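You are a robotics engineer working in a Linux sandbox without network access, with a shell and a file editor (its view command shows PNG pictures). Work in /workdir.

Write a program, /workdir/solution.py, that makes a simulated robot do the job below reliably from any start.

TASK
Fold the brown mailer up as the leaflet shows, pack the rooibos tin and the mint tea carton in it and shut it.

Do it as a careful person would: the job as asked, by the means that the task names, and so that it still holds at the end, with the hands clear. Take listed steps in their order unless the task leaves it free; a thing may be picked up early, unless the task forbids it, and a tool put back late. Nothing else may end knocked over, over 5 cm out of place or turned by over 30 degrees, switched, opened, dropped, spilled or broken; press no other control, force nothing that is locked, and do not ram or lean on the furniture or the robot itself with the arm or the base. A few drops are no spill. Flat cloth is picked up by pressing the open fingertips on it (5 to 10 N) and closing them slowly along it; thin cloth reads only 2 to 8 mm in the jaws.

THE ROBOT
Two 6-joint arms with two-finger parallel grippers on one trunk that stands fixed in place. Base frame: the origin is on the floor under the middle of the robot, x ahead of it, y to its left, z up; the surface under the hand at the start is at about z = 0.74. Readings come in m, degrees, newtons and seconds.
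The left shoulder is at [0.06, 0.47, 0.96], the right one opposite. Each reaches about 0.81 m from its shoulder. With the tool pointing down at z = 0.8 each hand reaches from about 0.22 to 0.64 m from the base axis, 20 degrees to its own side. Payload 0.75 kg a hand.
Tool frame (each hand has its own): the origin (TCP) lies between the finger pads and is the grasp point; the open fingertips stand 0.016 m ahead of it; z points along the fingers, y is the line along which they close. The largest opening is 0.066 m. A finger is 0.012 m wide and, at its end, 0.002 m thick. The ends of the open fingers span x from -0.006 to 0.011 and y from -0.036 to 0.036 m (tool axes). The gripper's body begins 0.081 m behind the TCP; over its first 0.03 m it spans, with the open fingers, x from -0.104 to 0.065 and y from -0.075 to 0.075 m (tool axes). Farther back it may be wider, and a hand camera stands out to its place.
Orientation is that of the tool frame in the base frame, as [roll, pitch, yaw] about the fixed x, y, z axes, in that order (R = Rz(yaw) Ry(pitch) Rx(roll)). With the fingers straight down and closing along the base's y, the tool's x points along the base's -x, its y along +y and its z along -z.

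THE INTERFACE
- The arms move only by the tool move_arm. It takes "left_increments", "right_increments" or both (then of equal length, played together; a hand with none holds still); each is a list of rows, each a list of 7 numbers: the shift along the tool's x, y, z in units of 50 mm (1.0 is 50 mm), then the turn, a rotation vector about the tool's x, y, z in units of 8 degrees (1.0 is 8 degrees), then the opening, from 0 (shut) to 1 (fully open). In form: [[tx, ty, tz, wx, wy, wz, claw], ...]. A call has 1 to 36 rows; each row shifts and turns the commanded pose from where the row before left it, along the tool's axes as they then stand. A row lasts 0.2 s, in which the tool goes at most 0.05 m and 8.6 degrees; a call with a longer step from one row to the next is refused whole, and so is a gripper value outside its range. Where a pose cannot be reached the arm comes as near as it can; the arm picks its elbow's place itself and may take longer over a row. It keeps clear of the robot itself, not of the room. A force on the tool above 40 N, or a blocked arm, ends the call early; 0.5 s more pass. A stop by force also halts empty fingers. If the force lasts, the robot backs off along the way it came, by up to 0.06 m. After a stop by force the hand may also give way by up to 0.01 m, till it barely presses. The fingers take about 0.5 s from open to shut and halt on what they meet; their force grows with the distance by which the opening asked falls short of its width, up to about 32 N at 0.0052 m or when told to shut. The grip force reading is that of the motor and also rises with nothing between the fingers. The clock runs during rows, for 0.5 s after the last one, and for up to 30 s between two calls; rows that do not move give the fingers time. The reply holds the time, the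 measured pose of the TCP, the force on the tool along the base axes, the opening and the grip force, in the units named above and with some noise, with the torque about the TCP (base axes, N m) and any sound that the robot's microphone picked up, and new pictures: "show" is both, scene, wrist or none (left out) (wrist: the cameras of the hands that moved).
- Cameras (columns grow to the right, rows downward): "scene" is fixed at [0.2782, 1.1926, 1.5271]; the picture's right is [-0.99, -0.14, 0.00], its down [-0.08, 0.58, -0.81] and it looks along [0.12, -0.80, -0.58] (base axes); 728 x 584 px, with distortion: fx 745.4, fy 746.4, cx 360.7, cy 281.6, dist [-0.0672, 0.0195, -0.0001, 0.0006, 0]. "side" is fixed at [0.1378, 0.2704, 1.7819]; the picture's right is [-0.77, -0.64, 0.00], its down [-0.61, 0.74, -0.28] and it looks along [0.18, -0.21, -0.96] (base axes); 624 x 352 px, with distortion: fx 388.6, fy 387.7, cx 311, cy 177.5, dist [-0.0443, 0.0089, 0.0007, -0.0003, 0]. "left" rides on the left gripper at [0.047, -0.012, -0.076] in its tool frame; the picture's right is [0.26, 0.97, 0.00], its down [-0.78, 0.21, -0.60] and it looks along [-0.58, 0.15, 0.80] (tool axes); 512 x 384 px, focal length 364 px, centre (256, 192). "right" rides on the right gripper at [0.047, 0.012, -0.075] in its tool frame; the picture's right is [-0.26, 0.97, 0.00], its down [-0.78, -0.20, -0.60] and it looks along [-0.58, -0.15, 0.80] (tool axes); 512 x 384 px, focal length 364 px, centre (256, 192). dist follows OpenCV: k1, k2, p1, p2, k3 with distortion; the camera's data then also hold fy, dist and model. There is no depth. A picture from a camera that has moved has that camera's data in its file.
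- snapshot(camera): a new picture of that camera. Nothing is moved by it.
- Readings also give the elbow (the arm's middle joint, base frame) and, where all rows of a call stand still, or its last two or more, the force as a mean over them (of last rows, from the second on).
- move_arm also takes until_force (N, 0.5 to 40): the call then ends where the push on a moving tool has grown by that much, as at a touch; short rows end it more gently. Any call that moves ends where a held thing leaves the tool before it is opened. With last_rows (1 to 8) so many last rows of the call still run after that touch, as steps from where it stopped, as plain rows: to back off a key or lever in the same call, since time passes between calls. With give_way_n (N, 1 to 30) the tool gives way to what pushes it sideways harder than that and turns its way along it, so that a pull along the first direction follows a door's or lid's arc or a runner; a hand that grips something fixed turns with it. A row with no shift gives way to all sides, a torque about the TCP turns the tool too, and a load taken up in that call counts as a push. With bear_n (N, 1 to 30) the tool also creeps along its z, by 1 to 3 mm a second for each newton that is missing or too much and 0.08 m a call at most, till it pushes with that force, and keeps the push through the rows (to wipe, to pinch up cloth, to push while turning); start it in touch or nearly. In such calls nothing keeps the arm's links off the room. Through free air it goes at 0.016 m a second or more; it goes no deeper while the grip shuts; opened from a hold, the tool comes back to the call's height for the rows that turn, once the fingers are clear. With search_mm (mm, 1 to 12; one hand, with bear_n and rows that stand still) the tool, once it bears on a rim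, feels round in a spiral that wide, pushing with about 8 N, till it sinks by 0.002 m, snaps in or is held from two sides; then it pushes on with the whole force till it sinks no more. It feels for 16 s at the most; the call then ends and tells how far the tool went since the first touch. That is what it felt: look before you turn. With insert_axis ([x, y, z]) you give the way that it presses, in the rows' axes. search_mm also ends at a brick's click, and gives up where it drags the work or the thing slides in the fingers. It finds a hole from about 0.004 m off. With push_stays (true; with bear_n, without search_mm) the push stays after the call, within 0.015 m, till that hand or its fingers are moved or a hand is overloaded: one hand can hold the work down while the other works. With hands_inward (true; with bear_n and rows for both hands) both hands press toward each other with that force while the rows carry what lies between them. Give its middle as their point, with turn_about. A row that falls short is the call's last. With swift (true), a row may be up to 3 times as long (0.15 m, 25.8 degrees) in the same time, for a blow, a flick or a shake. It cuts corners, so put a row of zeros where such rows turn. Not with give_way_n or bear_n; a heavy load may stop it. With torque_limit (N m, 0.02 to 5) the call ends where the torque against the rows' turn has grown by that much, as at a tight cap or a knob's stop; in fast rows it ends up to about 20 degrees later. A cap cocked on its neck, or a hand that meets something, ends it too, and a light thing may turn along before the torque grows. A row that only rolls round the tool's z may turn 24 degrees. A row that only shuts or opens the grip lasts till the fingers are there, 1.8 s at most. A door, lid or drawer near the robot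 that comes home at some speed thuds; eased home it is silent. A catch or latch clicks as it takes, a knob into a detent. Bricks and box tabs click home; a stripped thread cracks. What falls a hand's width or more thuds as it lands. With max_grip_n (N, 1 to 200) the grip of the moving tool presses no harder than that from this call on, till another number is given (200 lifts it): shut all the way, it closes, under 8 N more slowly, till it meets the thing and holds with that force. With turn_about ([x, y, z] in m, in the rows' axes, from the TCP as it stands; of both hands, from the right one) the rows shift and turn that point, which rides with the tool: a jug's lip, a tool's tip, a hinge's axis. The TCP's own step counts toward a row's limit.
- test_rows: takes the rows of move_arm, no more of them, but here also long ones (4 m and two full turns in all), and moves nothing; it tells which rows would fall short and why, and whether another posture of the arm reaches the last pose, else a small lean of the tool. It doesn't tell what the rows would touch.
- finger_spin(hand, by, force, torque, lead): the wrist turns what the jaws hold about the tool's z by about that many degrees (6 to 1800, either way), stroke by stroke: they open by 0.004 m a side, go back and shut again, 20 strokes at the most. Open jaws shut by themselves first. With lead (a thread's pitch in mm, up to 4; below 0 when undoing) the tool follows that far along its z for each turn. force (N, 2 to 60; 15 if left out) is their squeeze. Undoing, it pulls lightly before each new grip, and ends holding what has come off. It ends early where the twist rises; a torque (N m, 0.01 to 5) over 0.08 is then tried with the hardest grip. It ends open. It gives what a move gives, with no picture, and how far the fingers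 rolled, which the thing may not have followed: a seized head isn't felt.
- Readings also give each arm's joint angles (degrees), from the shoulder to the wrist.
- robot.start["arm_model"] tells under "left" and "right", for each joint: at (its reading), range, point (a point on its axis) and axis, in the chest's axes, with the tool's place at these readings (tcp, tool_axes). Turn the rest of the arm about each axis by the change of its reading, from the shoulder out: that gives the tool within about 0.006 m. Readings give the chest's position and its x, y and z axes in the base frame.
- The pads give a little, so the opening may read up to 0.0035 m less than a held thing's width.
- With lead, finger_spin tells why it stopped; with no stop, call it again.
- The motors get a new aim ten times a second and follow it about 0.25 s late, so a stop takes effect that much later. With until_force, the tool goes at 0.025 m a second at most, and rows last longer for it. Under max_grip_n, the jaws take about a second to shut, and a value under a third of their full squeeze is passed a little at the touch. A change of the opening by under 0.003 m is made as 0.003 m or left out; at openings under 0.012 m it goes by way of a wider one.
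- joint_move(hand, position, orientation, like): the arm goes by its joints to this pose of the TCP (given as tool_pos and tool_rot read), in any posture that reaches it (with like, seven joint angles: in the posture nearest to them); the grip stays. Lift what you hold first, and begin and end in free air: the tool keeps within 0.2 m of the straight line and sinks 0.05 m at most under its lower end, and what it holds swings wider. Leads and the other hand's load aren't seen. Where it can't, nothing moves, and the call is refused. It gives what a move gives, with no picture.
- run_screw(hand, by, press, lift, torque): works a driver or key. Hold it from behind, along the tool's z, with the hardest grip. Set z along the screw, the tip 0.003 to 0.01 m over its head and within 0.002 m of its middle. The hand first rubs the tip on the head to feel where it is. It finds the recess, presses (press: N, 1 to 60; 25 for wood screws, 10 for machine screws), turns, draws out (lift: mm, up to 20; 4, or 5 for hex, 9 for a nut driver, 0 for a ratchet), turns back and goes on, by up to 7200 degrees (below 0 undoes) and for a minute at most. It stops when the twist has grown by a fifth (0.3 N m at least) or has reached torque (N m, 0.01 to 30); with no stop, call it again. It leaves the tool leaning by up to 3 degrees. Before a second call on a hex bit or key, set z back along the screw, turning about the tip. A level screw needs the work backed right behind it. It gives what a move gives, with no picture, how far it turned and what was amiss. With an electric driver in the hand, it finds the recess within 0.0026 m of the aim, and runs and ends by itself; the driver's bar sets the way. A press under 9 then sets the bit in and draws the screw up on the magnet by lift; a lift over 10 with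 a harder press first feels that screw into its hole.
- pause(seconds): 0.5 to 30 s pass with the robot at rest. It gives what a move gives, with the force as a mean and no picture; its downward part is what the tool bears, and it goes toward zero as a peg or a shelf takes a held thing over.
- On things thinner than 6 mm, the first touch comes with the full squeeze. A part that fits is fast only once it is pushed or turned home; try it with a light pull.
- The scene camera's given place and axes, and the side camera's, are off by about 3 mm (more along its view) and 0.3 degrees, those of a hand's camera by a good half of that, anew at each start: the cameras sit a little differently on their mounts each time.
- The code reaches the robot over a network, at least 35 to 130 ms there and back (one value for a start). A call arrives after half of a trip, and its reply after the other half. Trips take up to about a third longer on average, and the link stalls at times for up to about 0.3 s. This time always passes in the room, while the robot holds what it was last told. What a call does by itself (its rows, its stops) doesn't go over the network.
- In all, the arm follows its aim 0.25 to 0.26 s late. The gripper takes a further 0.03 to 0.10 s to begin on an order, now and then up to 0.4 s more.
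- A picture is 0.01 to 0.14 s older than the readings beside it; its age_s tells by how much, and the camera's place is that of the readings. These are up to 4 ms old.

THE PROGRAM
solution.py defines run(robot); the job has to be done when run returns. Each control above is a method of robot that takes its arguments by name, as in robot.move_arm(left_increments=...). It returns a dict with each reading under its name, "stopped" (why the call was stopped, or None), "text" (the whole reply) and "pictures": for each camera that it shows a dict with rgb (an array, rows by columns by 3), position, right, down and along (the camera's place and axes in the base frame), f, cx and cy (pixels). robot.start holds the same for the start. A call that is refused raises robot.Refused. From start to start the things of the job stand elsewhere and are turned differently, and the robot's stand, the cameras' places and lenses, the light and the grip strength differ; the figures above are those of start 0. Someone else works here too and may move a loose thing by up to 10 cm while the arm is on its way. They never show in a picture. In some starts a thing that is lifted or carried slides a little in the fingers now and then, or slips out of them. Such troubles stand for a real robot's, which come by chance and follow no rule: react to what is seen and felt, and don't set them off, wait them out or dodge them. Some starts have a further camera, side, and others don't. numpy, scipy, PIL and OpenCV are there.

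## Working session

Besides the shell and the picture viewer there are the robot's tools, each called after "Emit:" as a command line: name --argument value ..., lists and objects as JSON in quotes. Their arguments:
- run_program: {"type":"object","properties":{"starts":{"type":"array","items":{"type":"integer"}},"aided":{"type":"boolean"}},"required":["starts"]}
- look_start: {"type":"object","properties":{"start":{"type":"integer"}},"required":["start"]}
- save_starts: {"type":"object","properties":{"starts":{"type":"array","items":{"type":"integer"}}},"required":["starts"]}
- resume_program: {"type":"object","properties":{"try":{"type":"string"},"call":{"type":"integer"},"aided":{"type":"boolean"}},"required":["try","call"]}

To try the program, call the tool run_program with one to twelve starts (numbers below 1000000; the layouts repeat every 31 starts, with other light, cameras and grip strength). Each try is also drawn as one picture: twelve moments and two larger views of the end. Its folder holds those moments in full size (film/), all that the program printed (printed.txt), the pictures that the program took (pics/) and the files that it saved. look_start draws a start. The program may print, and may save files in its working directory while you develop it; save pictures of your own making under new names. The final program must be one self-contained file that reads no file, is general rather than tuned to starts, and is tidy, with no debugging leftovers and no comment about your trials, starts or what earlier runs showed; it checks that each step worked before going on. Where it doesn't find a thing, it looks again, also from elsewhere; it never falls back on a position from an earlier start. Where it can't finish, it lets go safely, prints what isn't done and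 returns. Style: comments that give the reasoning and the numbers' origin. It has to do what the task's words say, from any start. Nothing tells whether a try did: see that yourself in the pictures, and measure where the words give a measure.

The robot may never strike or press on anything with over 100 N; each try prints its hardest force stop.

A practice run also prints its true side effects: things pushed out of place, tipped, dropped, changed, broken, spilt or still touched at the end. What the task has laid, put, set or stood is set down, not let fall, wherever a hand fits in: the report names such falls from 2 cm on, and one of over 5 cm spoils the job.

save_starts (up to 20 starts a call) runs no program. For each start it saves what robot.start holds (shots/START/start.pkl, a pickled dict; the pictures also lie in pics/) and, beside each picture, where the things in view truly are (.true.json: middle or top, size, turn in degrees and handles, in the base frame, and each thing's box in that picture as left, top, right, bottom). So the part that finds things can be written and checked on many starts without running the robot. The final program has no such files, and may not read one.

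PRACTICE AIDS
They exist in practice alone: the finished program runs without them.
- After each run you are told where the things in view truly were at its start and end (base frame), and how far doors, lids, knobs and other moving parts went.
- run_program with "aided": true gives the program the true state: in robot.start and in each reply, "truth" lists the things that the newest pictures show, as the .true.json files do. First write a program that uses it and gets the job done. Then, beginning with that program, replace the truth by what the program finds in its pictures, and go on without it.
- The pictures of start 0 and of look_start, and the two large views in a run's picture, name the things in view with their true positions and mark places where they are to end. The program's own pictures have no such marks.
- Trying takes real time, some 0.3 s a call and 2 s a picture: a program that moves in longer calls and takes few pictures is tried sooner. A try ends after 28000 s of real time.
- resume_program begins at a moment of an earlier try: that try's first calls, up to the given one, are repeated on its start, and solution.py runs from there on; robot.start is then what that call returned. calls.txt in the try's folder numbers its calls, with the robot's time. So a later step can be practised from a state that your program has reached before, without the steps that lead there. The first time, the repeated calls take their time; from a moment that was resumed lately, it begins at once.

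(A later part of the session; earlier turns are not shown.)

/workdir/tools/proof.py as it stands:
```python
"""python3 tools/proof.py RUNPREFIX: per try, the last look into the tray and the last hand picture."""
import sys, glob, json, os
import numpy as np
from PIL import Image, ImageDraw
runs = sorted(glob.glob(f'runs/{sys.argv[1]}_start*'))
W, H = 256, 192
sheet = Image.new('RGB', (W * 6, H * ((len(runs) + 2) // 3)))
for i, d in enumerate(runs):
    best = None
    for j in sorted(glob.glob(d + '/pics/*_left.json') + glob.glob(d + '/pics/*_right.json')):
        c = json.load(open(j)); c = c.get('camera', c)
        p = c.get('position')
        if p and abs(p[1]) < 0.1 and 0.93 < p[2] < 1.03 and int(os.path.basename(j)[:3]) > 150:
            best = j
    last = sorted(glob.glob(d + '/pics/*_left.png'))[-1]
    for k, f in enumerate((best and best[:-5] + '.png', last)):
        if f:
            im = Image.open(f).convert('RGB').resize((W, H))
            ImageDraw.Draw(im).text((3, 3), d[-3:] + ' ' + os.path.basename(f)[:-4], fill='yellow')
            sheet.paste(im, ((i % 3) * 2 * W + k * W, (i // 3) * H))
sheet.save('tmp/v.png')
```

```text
truly, parts that move: brown mailer left back ear turns from 90 (shut) to 0 (open) degrees: 0 at the start, -26.7 to 164.7 on the way, 89.5 at the end; brown mailer right front ear turns from 90 (shut) to 0 (open) degrees: -0 at the start, -39.4 to 172 on the way, 89.5 at the end; brown mailer left lid wing turns from 90 (shut) to 0 (open) degrees: 0 at the start, -15 to 172 on the way, 97.6 at the end; brown mailer right wall top turns from 90 (shut) to 0 (open) degrees: 0 at the start, -0.1 to 96.4 on the way, 80.6 at the end; brown mailer right inner wall turns from 90 (shut) to 0 (open) degrees: 0 at the start, -0.1 to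 104.1 on the way, 98.6 at the end; brown mailer left outer wall turns from 90 (shut) to 0 (open) degrees: -0 at the start, -0.1 to 90.5 on the way, 89.6 at the end; brown mailer right outer wall turns from 90 (shut) to 0 (open) degrees: -0 at the start, -0.1 to 90.9 on the way, 89.6 at the end; brown mailer left wall top turns from 90 (shut) to 0 (open) degrees: 0 at the start, -0.2 to 97.8 on the way, 81 at the end
done: the mailer is folded, packed and shut

start 207: the program ran to its end; ended at 872 s after 321 calls; force stops 1, the hardest at 40 N; side effects: none; picture: runs/117_start207/film.png
truly, at the start (base frame, m): brown mailer middle [0.324, -0.055, 0.741], turned -96.0 degrees; rooibos tin middle [0.338, 0.246, 0.749], turned -173.0 degrees; brown mailer inside top [0.328, -0.055, 0.743], turned -96.0 degrees; mint tea carton middle [0.456, -0.327, 0.749], turned -73.0 degrees; brown mailer left wall top middle [0.34, 0.109, 0.741], turned to 0.0 degrees (shut 90.0, open 0.0); brown mailer left outer wall middle [0.336, 0.075, 0.741], turned to -0.0 degrees (shut 90.0, open 0.0); brown mailer left inner wall middle [0.343, 0.143, 0.741], turned to 0.0 degrees (shut 90.0, open 0.0); brown mailer left back ear middle [0.421, 0.056, 0.741], turned to 0.0 degrees (shut 90.0, open 0.0); brown mailer left front ear middle [0.249, 0.073, 0.741], turned to -0.0 degrees (shut 90.0, open 0.0); brown mailer right back ear middle [0.398, -0.183, 0.741], turned to 0.0 degrees (shut 90.0, open 0.0); brown mailer right inner wall middle [0.304, -0.253, 0.741], turned to 0.0 degrees (shut 90.0, open 0.0); brown mailer right lid wing middle [0.487, -0.182, 0.741], turned to 0.0 degrees (shut 90.0, open 0.0); brown mailer right wall top middle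 [0.308, -0.219, 0.741], turned to 0.0 degrees (shut 90.0, open 0.0); brown mailer back wall middle [0.411, -0.063, 0.741], turned to -0.0 degrees (shut 90.0, open 0.0); brown mailer left lid wing middle [0.508, 0.038, 0.741], turned to 0.0 degrees (shut 90.0, open 0.0); brown mailer front wall middle [0.236, -0.046, 0.741], turned to 0.0 degrees (shut 90.0, open 0.0)
truly, at the end (base frame, m): brown mailer middle [0.374, -0.002, 0.741], turned -93.0 degrees; rooibos tin middle [0.375, 0.031, 0.752], turned -2.0 degrees; brown mailer inside top [0.378, -0.002, 0.743], turned -93.0 degrees; mint tea carton middle [0.375, -0.044, 0.752], turned 179.0 degrees; brown mailer left wall top middle [0.378, 0.093, 0.804], turned to 91.8 degrees (shut 90.0, open 0.0); brown mailer right wall top middle [0.369, -0.097, 0.805], turned to 88.3 degrees (shut 90.0, open 0.0); brown mailer left outer wall middle [0.378, 0.096, 0.773], turned to 89.6 degrees (shut 90.0, open 0.0); brown mailer right outer wall middle [0.369, -0.101, 0.773], turned to 89.6 degrees (shut 90.0, open 0.0); brown mailer right back ear middle [0.4, -0.099, 0.771], turned to 89.5 degrees (shut 90.0, open 0.0); brown mailer left front ear middle [0.346, 0.094, 0.772], turned to 89.6 degrees (shut 90.0, open 0.0); brown mailer left inner wall middle [0.378, 0.089, 0.773], turned to 87.5 degrees (shut 90.0, open 0.0); brown mailer right inner wall middle [0.37, -0.093, 0.774], turned to 91.0 degrees (shut 90.0, open 0.0); brown mailer left back ear middle [0.409, 0.092, 0.771], turned to 89.5 degrees (shut 90.0, open 0.0); brown mailer right front ear middle [0.338, -0.096, 0.772], turned to 89.5 degrees (shut 90.0, open 0.0); brown mailer left lid wing middle [0.378, 0.081, 0.779], turned to 98.1 degrees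 (shut 90.0, open 0.0); brown mailer right lid wing middle [0.371, -0.086, 0.779], turned to 98.2 degrees (shut 90.0, open 0.0)
truly, parts that move: brown mailer left wall top turns from 90 (shut) to 0 (open) degrees: 0 at the start, -0.1 to 98.2 on the way, 91.8 at the end; brown mailer left outer wall turns from 90 (shut) to 0 (open) degrees: -0 at the start, -0.1 to 90.6 on the way, 89.6 at the end; brown mailer left inner wall turns from 90 (shut) to 0 (open) degrees: 0 at the start, -0.1 to 107.1 on the way, 87.5 at the end; brown mailer left back ear turns from 90 (shut) to 0 (open) degrees: 0 at the start, -27.5 to 172 on the way, 89.5 at the end; brown mailer left front ear turns from 90 (shut) to 0 (open) degrees: -0 at the start, -33 to 172 on the way, 89.6 at the end; brown mailer right back ear turns from 90 (shut) to 0 (open) degrees: 0 at the start, -13.5 to 172 on the way, 89.5 at the end; brown mailer right inner wall turns from 90 (shut) to 0 (open) degrees: 0 at the start, -0.1 to 108 on the way, 91 at the end; brown mailer right lid wing turns from 90 (shut) to 0 (open) degrees: 0 at the start, -0.1 to 172 on the way, 98.2 at the end
done: the mailer is folded, packed and shut
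```

```bash
cd /workdir && md5sum solution.py keep/final_117.py && wc -l solution.py && python3 tools/proof.py 117 && ls runs | grep '^117' && ls runs/117_start196 && cat runs/117_start196/printed.txt
```

```text
cc0fe23331b5f2d713dc85255aa898a7  solution.py
cc0fe23331b5f2d713dc85255aa898a7  keep/final_117.py
2138 solution.py
117_start196
117_start197
117_start198
117_start199
117_start200
117_start201
117_start202
117_start203
117_start204
117_start205
117_start206
117_start207
calls.txt
film
film.png
pics
printed.txt
solution.py
trouble: stopped in row 5 (left hand): the held thing left the tool; the commanded pose is now the measured one
done: the mailer is folded, packed and shut
```

View /workdir/tmp/v.png

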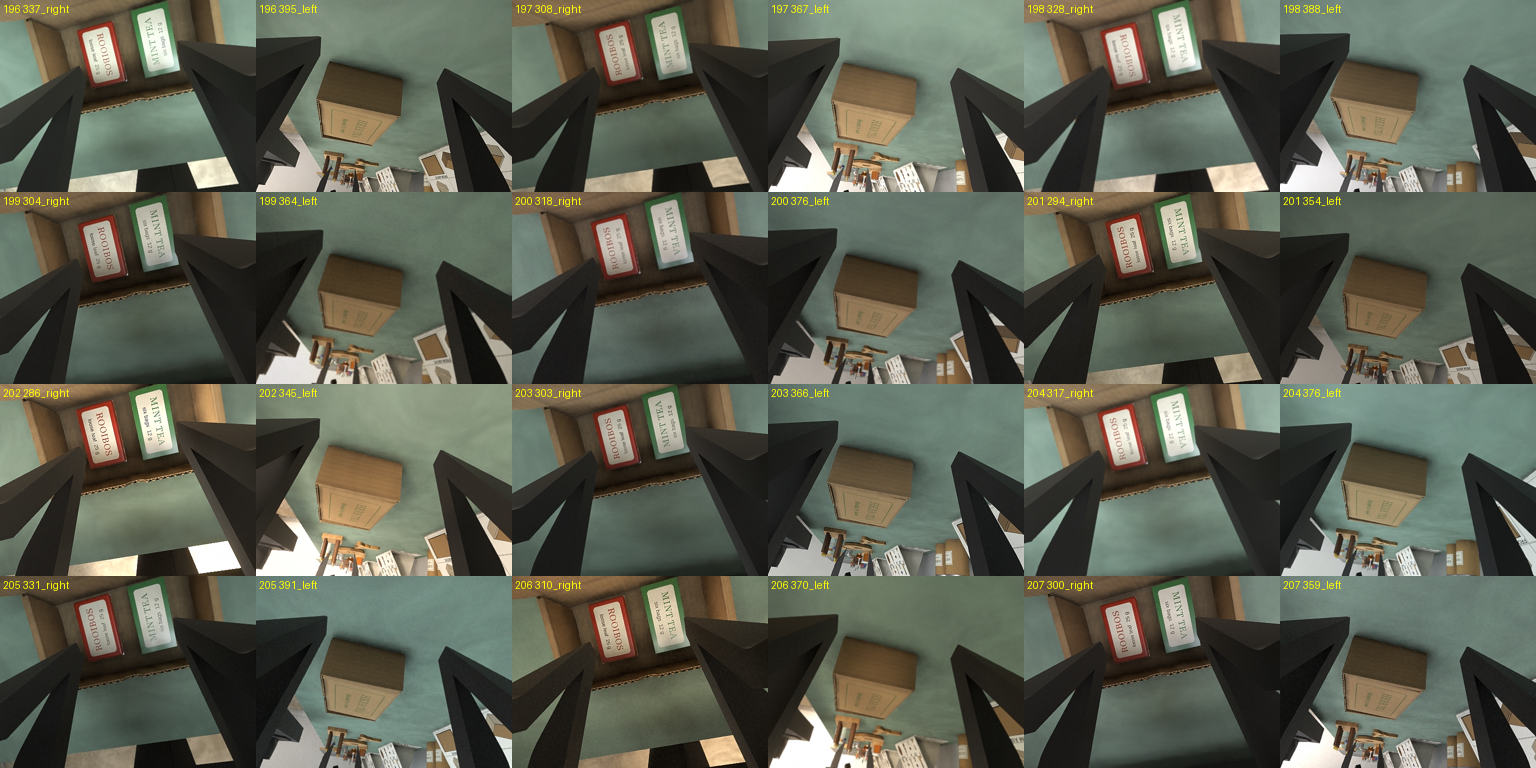

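```bash
cd /workdir && cat tools/proof.py && for s in 196 200 207; do echo "== $s"; cat runs/117_start$s/printed.txt; grep -n -i -E "stop|left the tool" runs/117_start$s/calls.txt | head -20; wc -l runs/117_start$s/calls.txt; done; head -5 runs/117_start196/calls.txt
```

```text
"""python3 tools/proof.py RUNPREFIX: per try, the last look into the tray and the last hand picture."""
import sys, glob, json, os
import numpy as np
from PIL import Image, ImageDraw
runs = sorted(glob.glob(f'runs/{sys.argv[1]}_start*'))
W, H = 256, 192
sheet = Image.new('RGB', (W * 6, H * ((len(runs) + 2) // 3)))
for i, d in enumerate(runs):
    best = None
    for j in sorted(glob.glob(d + '/pics/*_left.json') + glob.glob(d + '/pics/*_right.json')):
        c = json.load(open(j)); c = c.get('camera', c)
        p = c.get('position')
        if p and abs(p[1]) < 0.1 and 0.93 < p[2] < 1.03 and int(os.path.basename(j)[:3]) > 150:
            best = j
    last = sorted(glob.glob(d + '/pics/*_left.png'))[-1]
    for k, f in enumerate((best and best[:-5] + '.png', last)):
        if f:
            im = Image.open(f).convert('RGB').resize((W, H))
            ImageDraw.Draw(im).text((3, 3), d[-3:] + ' ' + os.path.basename(f)[:-4], fill='yellow')
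            sheet.paste(im, ((i % 3) * 2 * W + k * W, (i // 3) * H))
sheet.save('tmp/v.png')
== 196
trouble: stopped in row 5 (left hand): the held thing left the tool; the commanded pose is now the measured one
done: the mailer is folded, packed and shut
357 runs/117_start196/calls.txt
== 200
trouble: the rooibos tin is no longer under the hand
done: the mailer is folded, packed and shut
340 runs/117_start200/calls.txt
== 207
done: the mailer is folded, packed and shut
321 runs/117_start207/calls.txt
1 0.1 s snapshot
2 0.3 s snapshot
3 0.5 s snapshot
4 0.6 s snapshot
5 4.7 s move_arm
```

```bash
cd /workdir && for s in 196 200; do echo "== $s"; ls runs/117_start$s/pics | grep png | tr '\n' ' '; echo; done; ls runs/117_start196/film
```

```text
== 196
000_left.png 000_right.png 000_scene.png 000_side.png 001_scene.png 002_side.png 003_left.png 004_right.png 006_scene.png 007_side.png 008_left.png 009_right.png 012_left.png 013_right.png 015_left.png 016_right.png 019_left.png 020_right.png 022_left.png 023_right.png 026_scene.png 027_side.png 028_left.png 029_right.png 032_left.png 033_right.png 034_scene.png 037_left.png 039_left.png 041_left.png 053_left.png 054_right.png 055_scene.png 058_right.png 060_right.png 062_right.png 074_left.png 075_right.png 076_scene.png 078_left.png 079_right.png 080_scene.png 085_left.png 086_right.png 087_scene.png 098_left.png 099_right.png 101_scene.png 118_left.png 119_right.png 120_scene.png 122_left.png 123_right.png 124_scene.png 129_left.png 130_right.png 131_scene.png 146_left.png 147_right.png 148_scene.png 161_left.png 162_right.png 163_scene.png 165_left.png 166_right.png 167_scene.png 171_left.png 172_right.png 173_scene.png 188_left.png 189_right.png 190_scene.png 205_left.png 206_right.png 207_scene.png 209_left.png 210_right.png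 211_scene.png 215_left.png 216_right.png 217_scene.png 223_right.png 229_right.png 230_scene.png 247_left.png 248_right.png 249_scene.png 255_left.png 261_left.png 262_scene.png 280_left.png 281_right.png 282_scene.png 284_left.png 286_left.png 294_left.png 295_right.png 296_scene.png 298_left.png 300_scene.png 301_side.png 302_left.png 303_right.png 305_left.png 307_left.png 309_left.png 318_left.png 322_left.png 323_right.png 324_scene.png 326_right.png 328_right.png 337_right.png 340_left.png 341_right.png 342_scene.png 353_left.png 354_right.png 355_scene.png 363_left.png 364_right.png 365_scene.png 373_left.png 374_right.png 375_scene.png 380_left.png 381_right.png 382_scene.png 395_left.png 396_right.png 397_scene.png 
== 200
000_left.png 000_right.png 000_scene.png 000_side.png 001_scene.png 002_side.png 003_left.png 004_right.png 006_scene.png 007_side.png 008_left.png 009_right.png 012_left.png 013_right.png 015_left.png 016_right.png 019_left.png 020_right.png 022_left.png 023_right.png 026_scene.png 027_side.png 028_left.png 029_right.png 032_left.png 033_right.png 034_scene.png 037_right.png 039_right.png 041_right.png 053_left.png 054_right.png 055_scene.png 057_left.png 058_right.png 059_scene.png 064_left.png 065_right.png 066_scene.png 078_left.png 079_right.png 080_scene.png 098_left.png 099_right.png 100_scene.png 102_left.png 103_right.png 104_scene.png 109_left.png 110_right.png 111_scene.png 113_left.png 114_right.png 115_scene.png 119_left.png 120_right.png 121_scene.png 136_left.png 138_right.png 139_scene.png 152_left.png 153_right.png 154_scene.png 156_left.png 157_right.png 158_scene.png 162_left.png 163_right.png 164_scene.png 177_left.png 178_right.png 179_scene.png 194_left.png 195_right.png 196_scene.png 198_left.png 199_right.png 200_scene.png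 204_left.png 205_right.png 206_scene.png 208_left.png 209_right.png 210_scene.png 214_left.png 215_right.png 216_scene.png 222_right.png 228_right.png 229_scene.png 242_left.png 243_right.png 244_scene.png 250_left.png 256_left.png 257_scene.png 273_left.png 274_right.png 275_scene.png 277_left.png 279_left.png 284_left.png 285_right.png 286_scene.png 288_left.png 290_left.png 299_left.png 303_left.png 304_right.png 305_scene.png 307_right.png 309_right.png 318_right.png 321_left.png 322_right.png 323_scene.png 334_left.png 335_right.png 336_scene.png 344_left.png 345_right.png 346_scene.png 354_left.png 355_right.png 356_scene.png 361_left.png 362_right.png 363_scene.png 376_left.png 377_right.png 378_scene.png 
00_0s.png
01_35s.png
02_105s.png
03_154s.png
04_226s.png
05_396s.png
06_458s.png
07_562s.png
08_653s.png
09_726s.png
10_905s.png
11_939s.png
```

```bash
cd /workdir && python3 - <<'E'
from PIL import Image, ImageDraw
rows = [("196", ["282_scene","286_left","294_left","296_scene","298_left","309_left"]),
        ("200", ["275_scene","277_left","279_left","284_left","286_scene","290_left"])]
W,H=500,380
sheet=Image.new('RGB',(W*3,H*4))
for r,(s,fs) in enumerate(rows):
    for i,f in enumerate(fs):
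        im=Image.open(f'runs/117_start{s}/pics/{f}.png').convert('RGB').resize((W,H))
        ImageDraw.Draw(im).text((3,3),s+' '+f,fill='yellow')
        sheet.paste(im,((i%3)*W,(2*r+i//3)*H))
sheet.save('tmp/v2.png')
E
grep -n -E "^(import|from) |open\(|np\.load|imread|pickle|truth|\.save\(|imwrite" solution.py | head -20
```

```text
9:import re
10:from contextlib import suppress
11:from itertools import combinations
13:import cv2
14:import numpy as np
15:from scipy.ndimage import map_coordinates
16:from scipy.optimize import minimize
17:from scipy.spatial.transform import Rotation
```

View /workdir/tmp/v2.png

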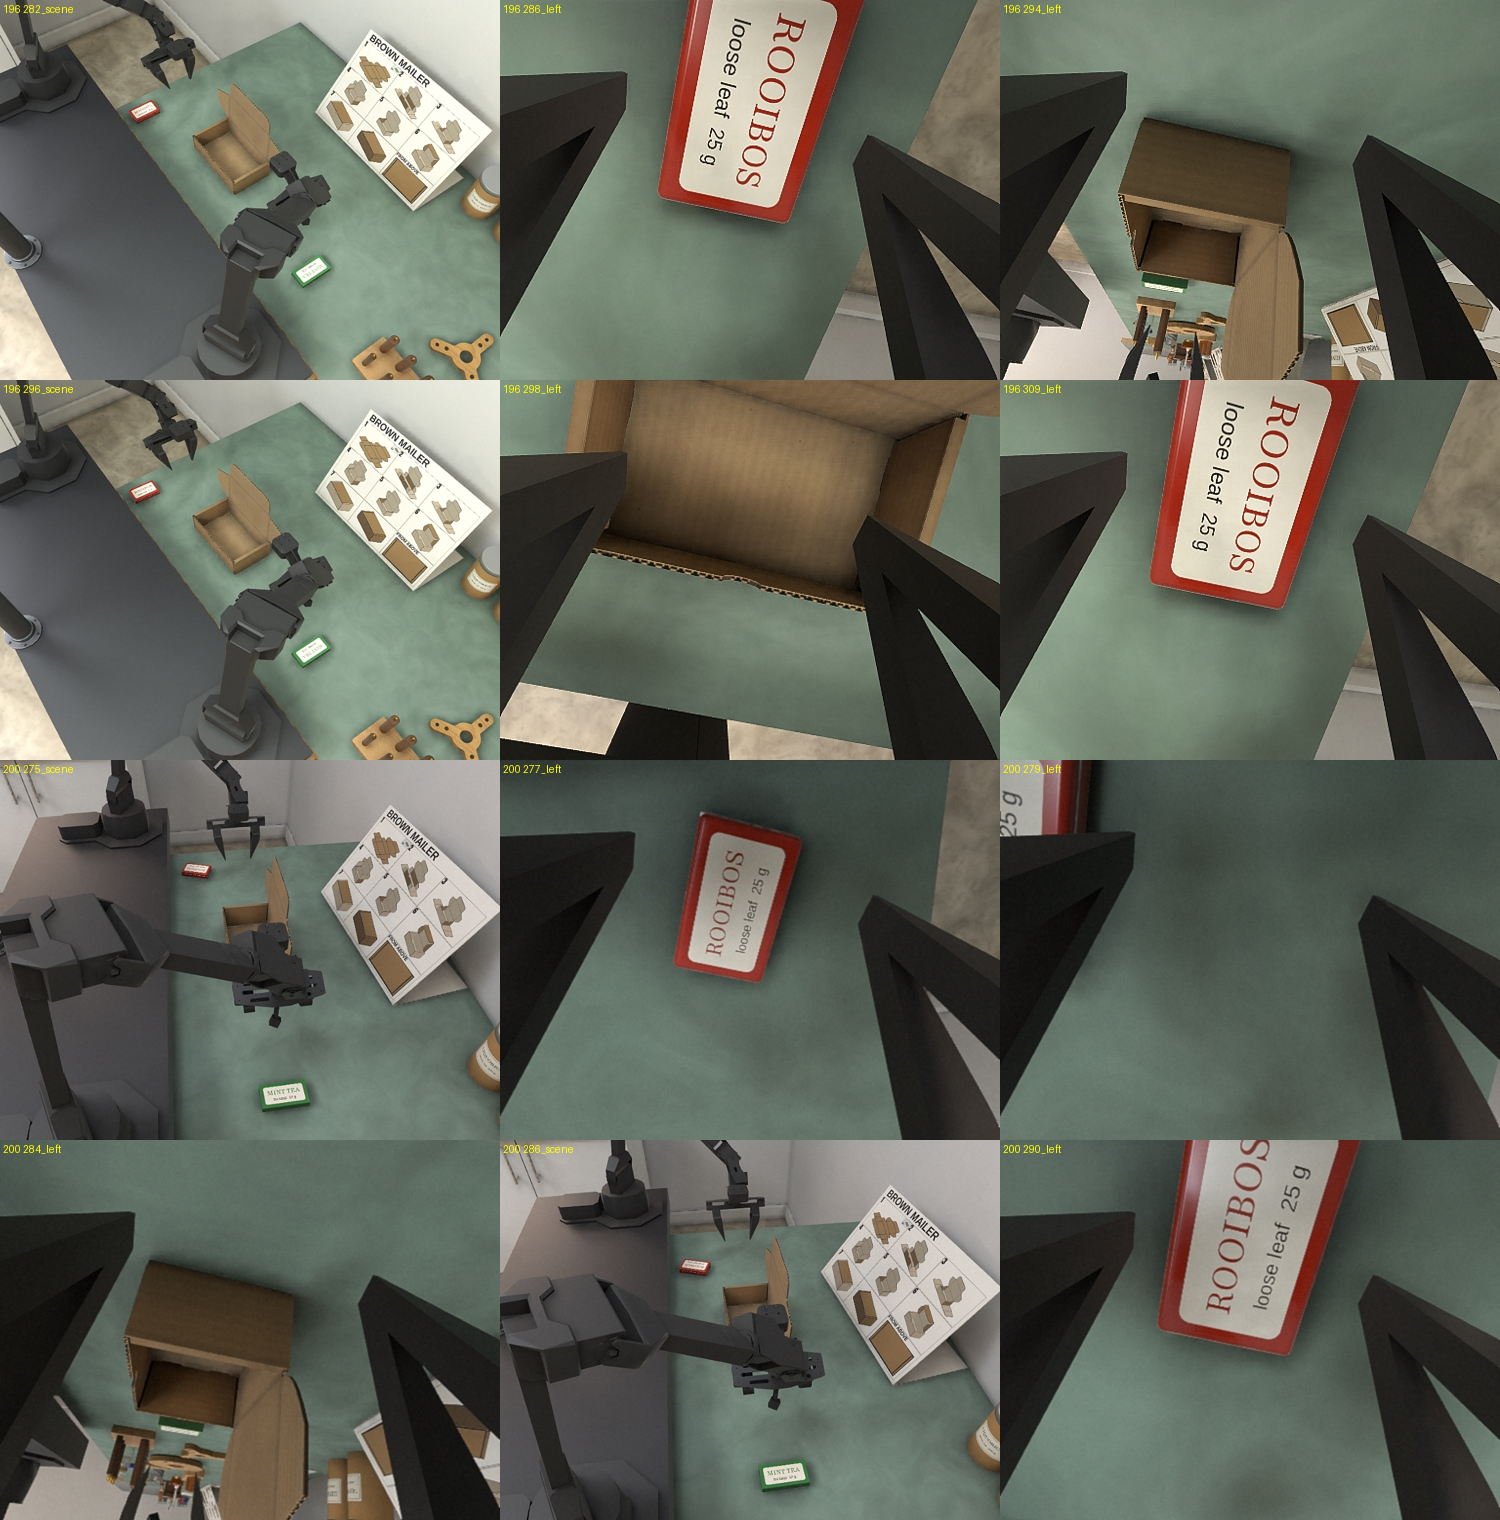

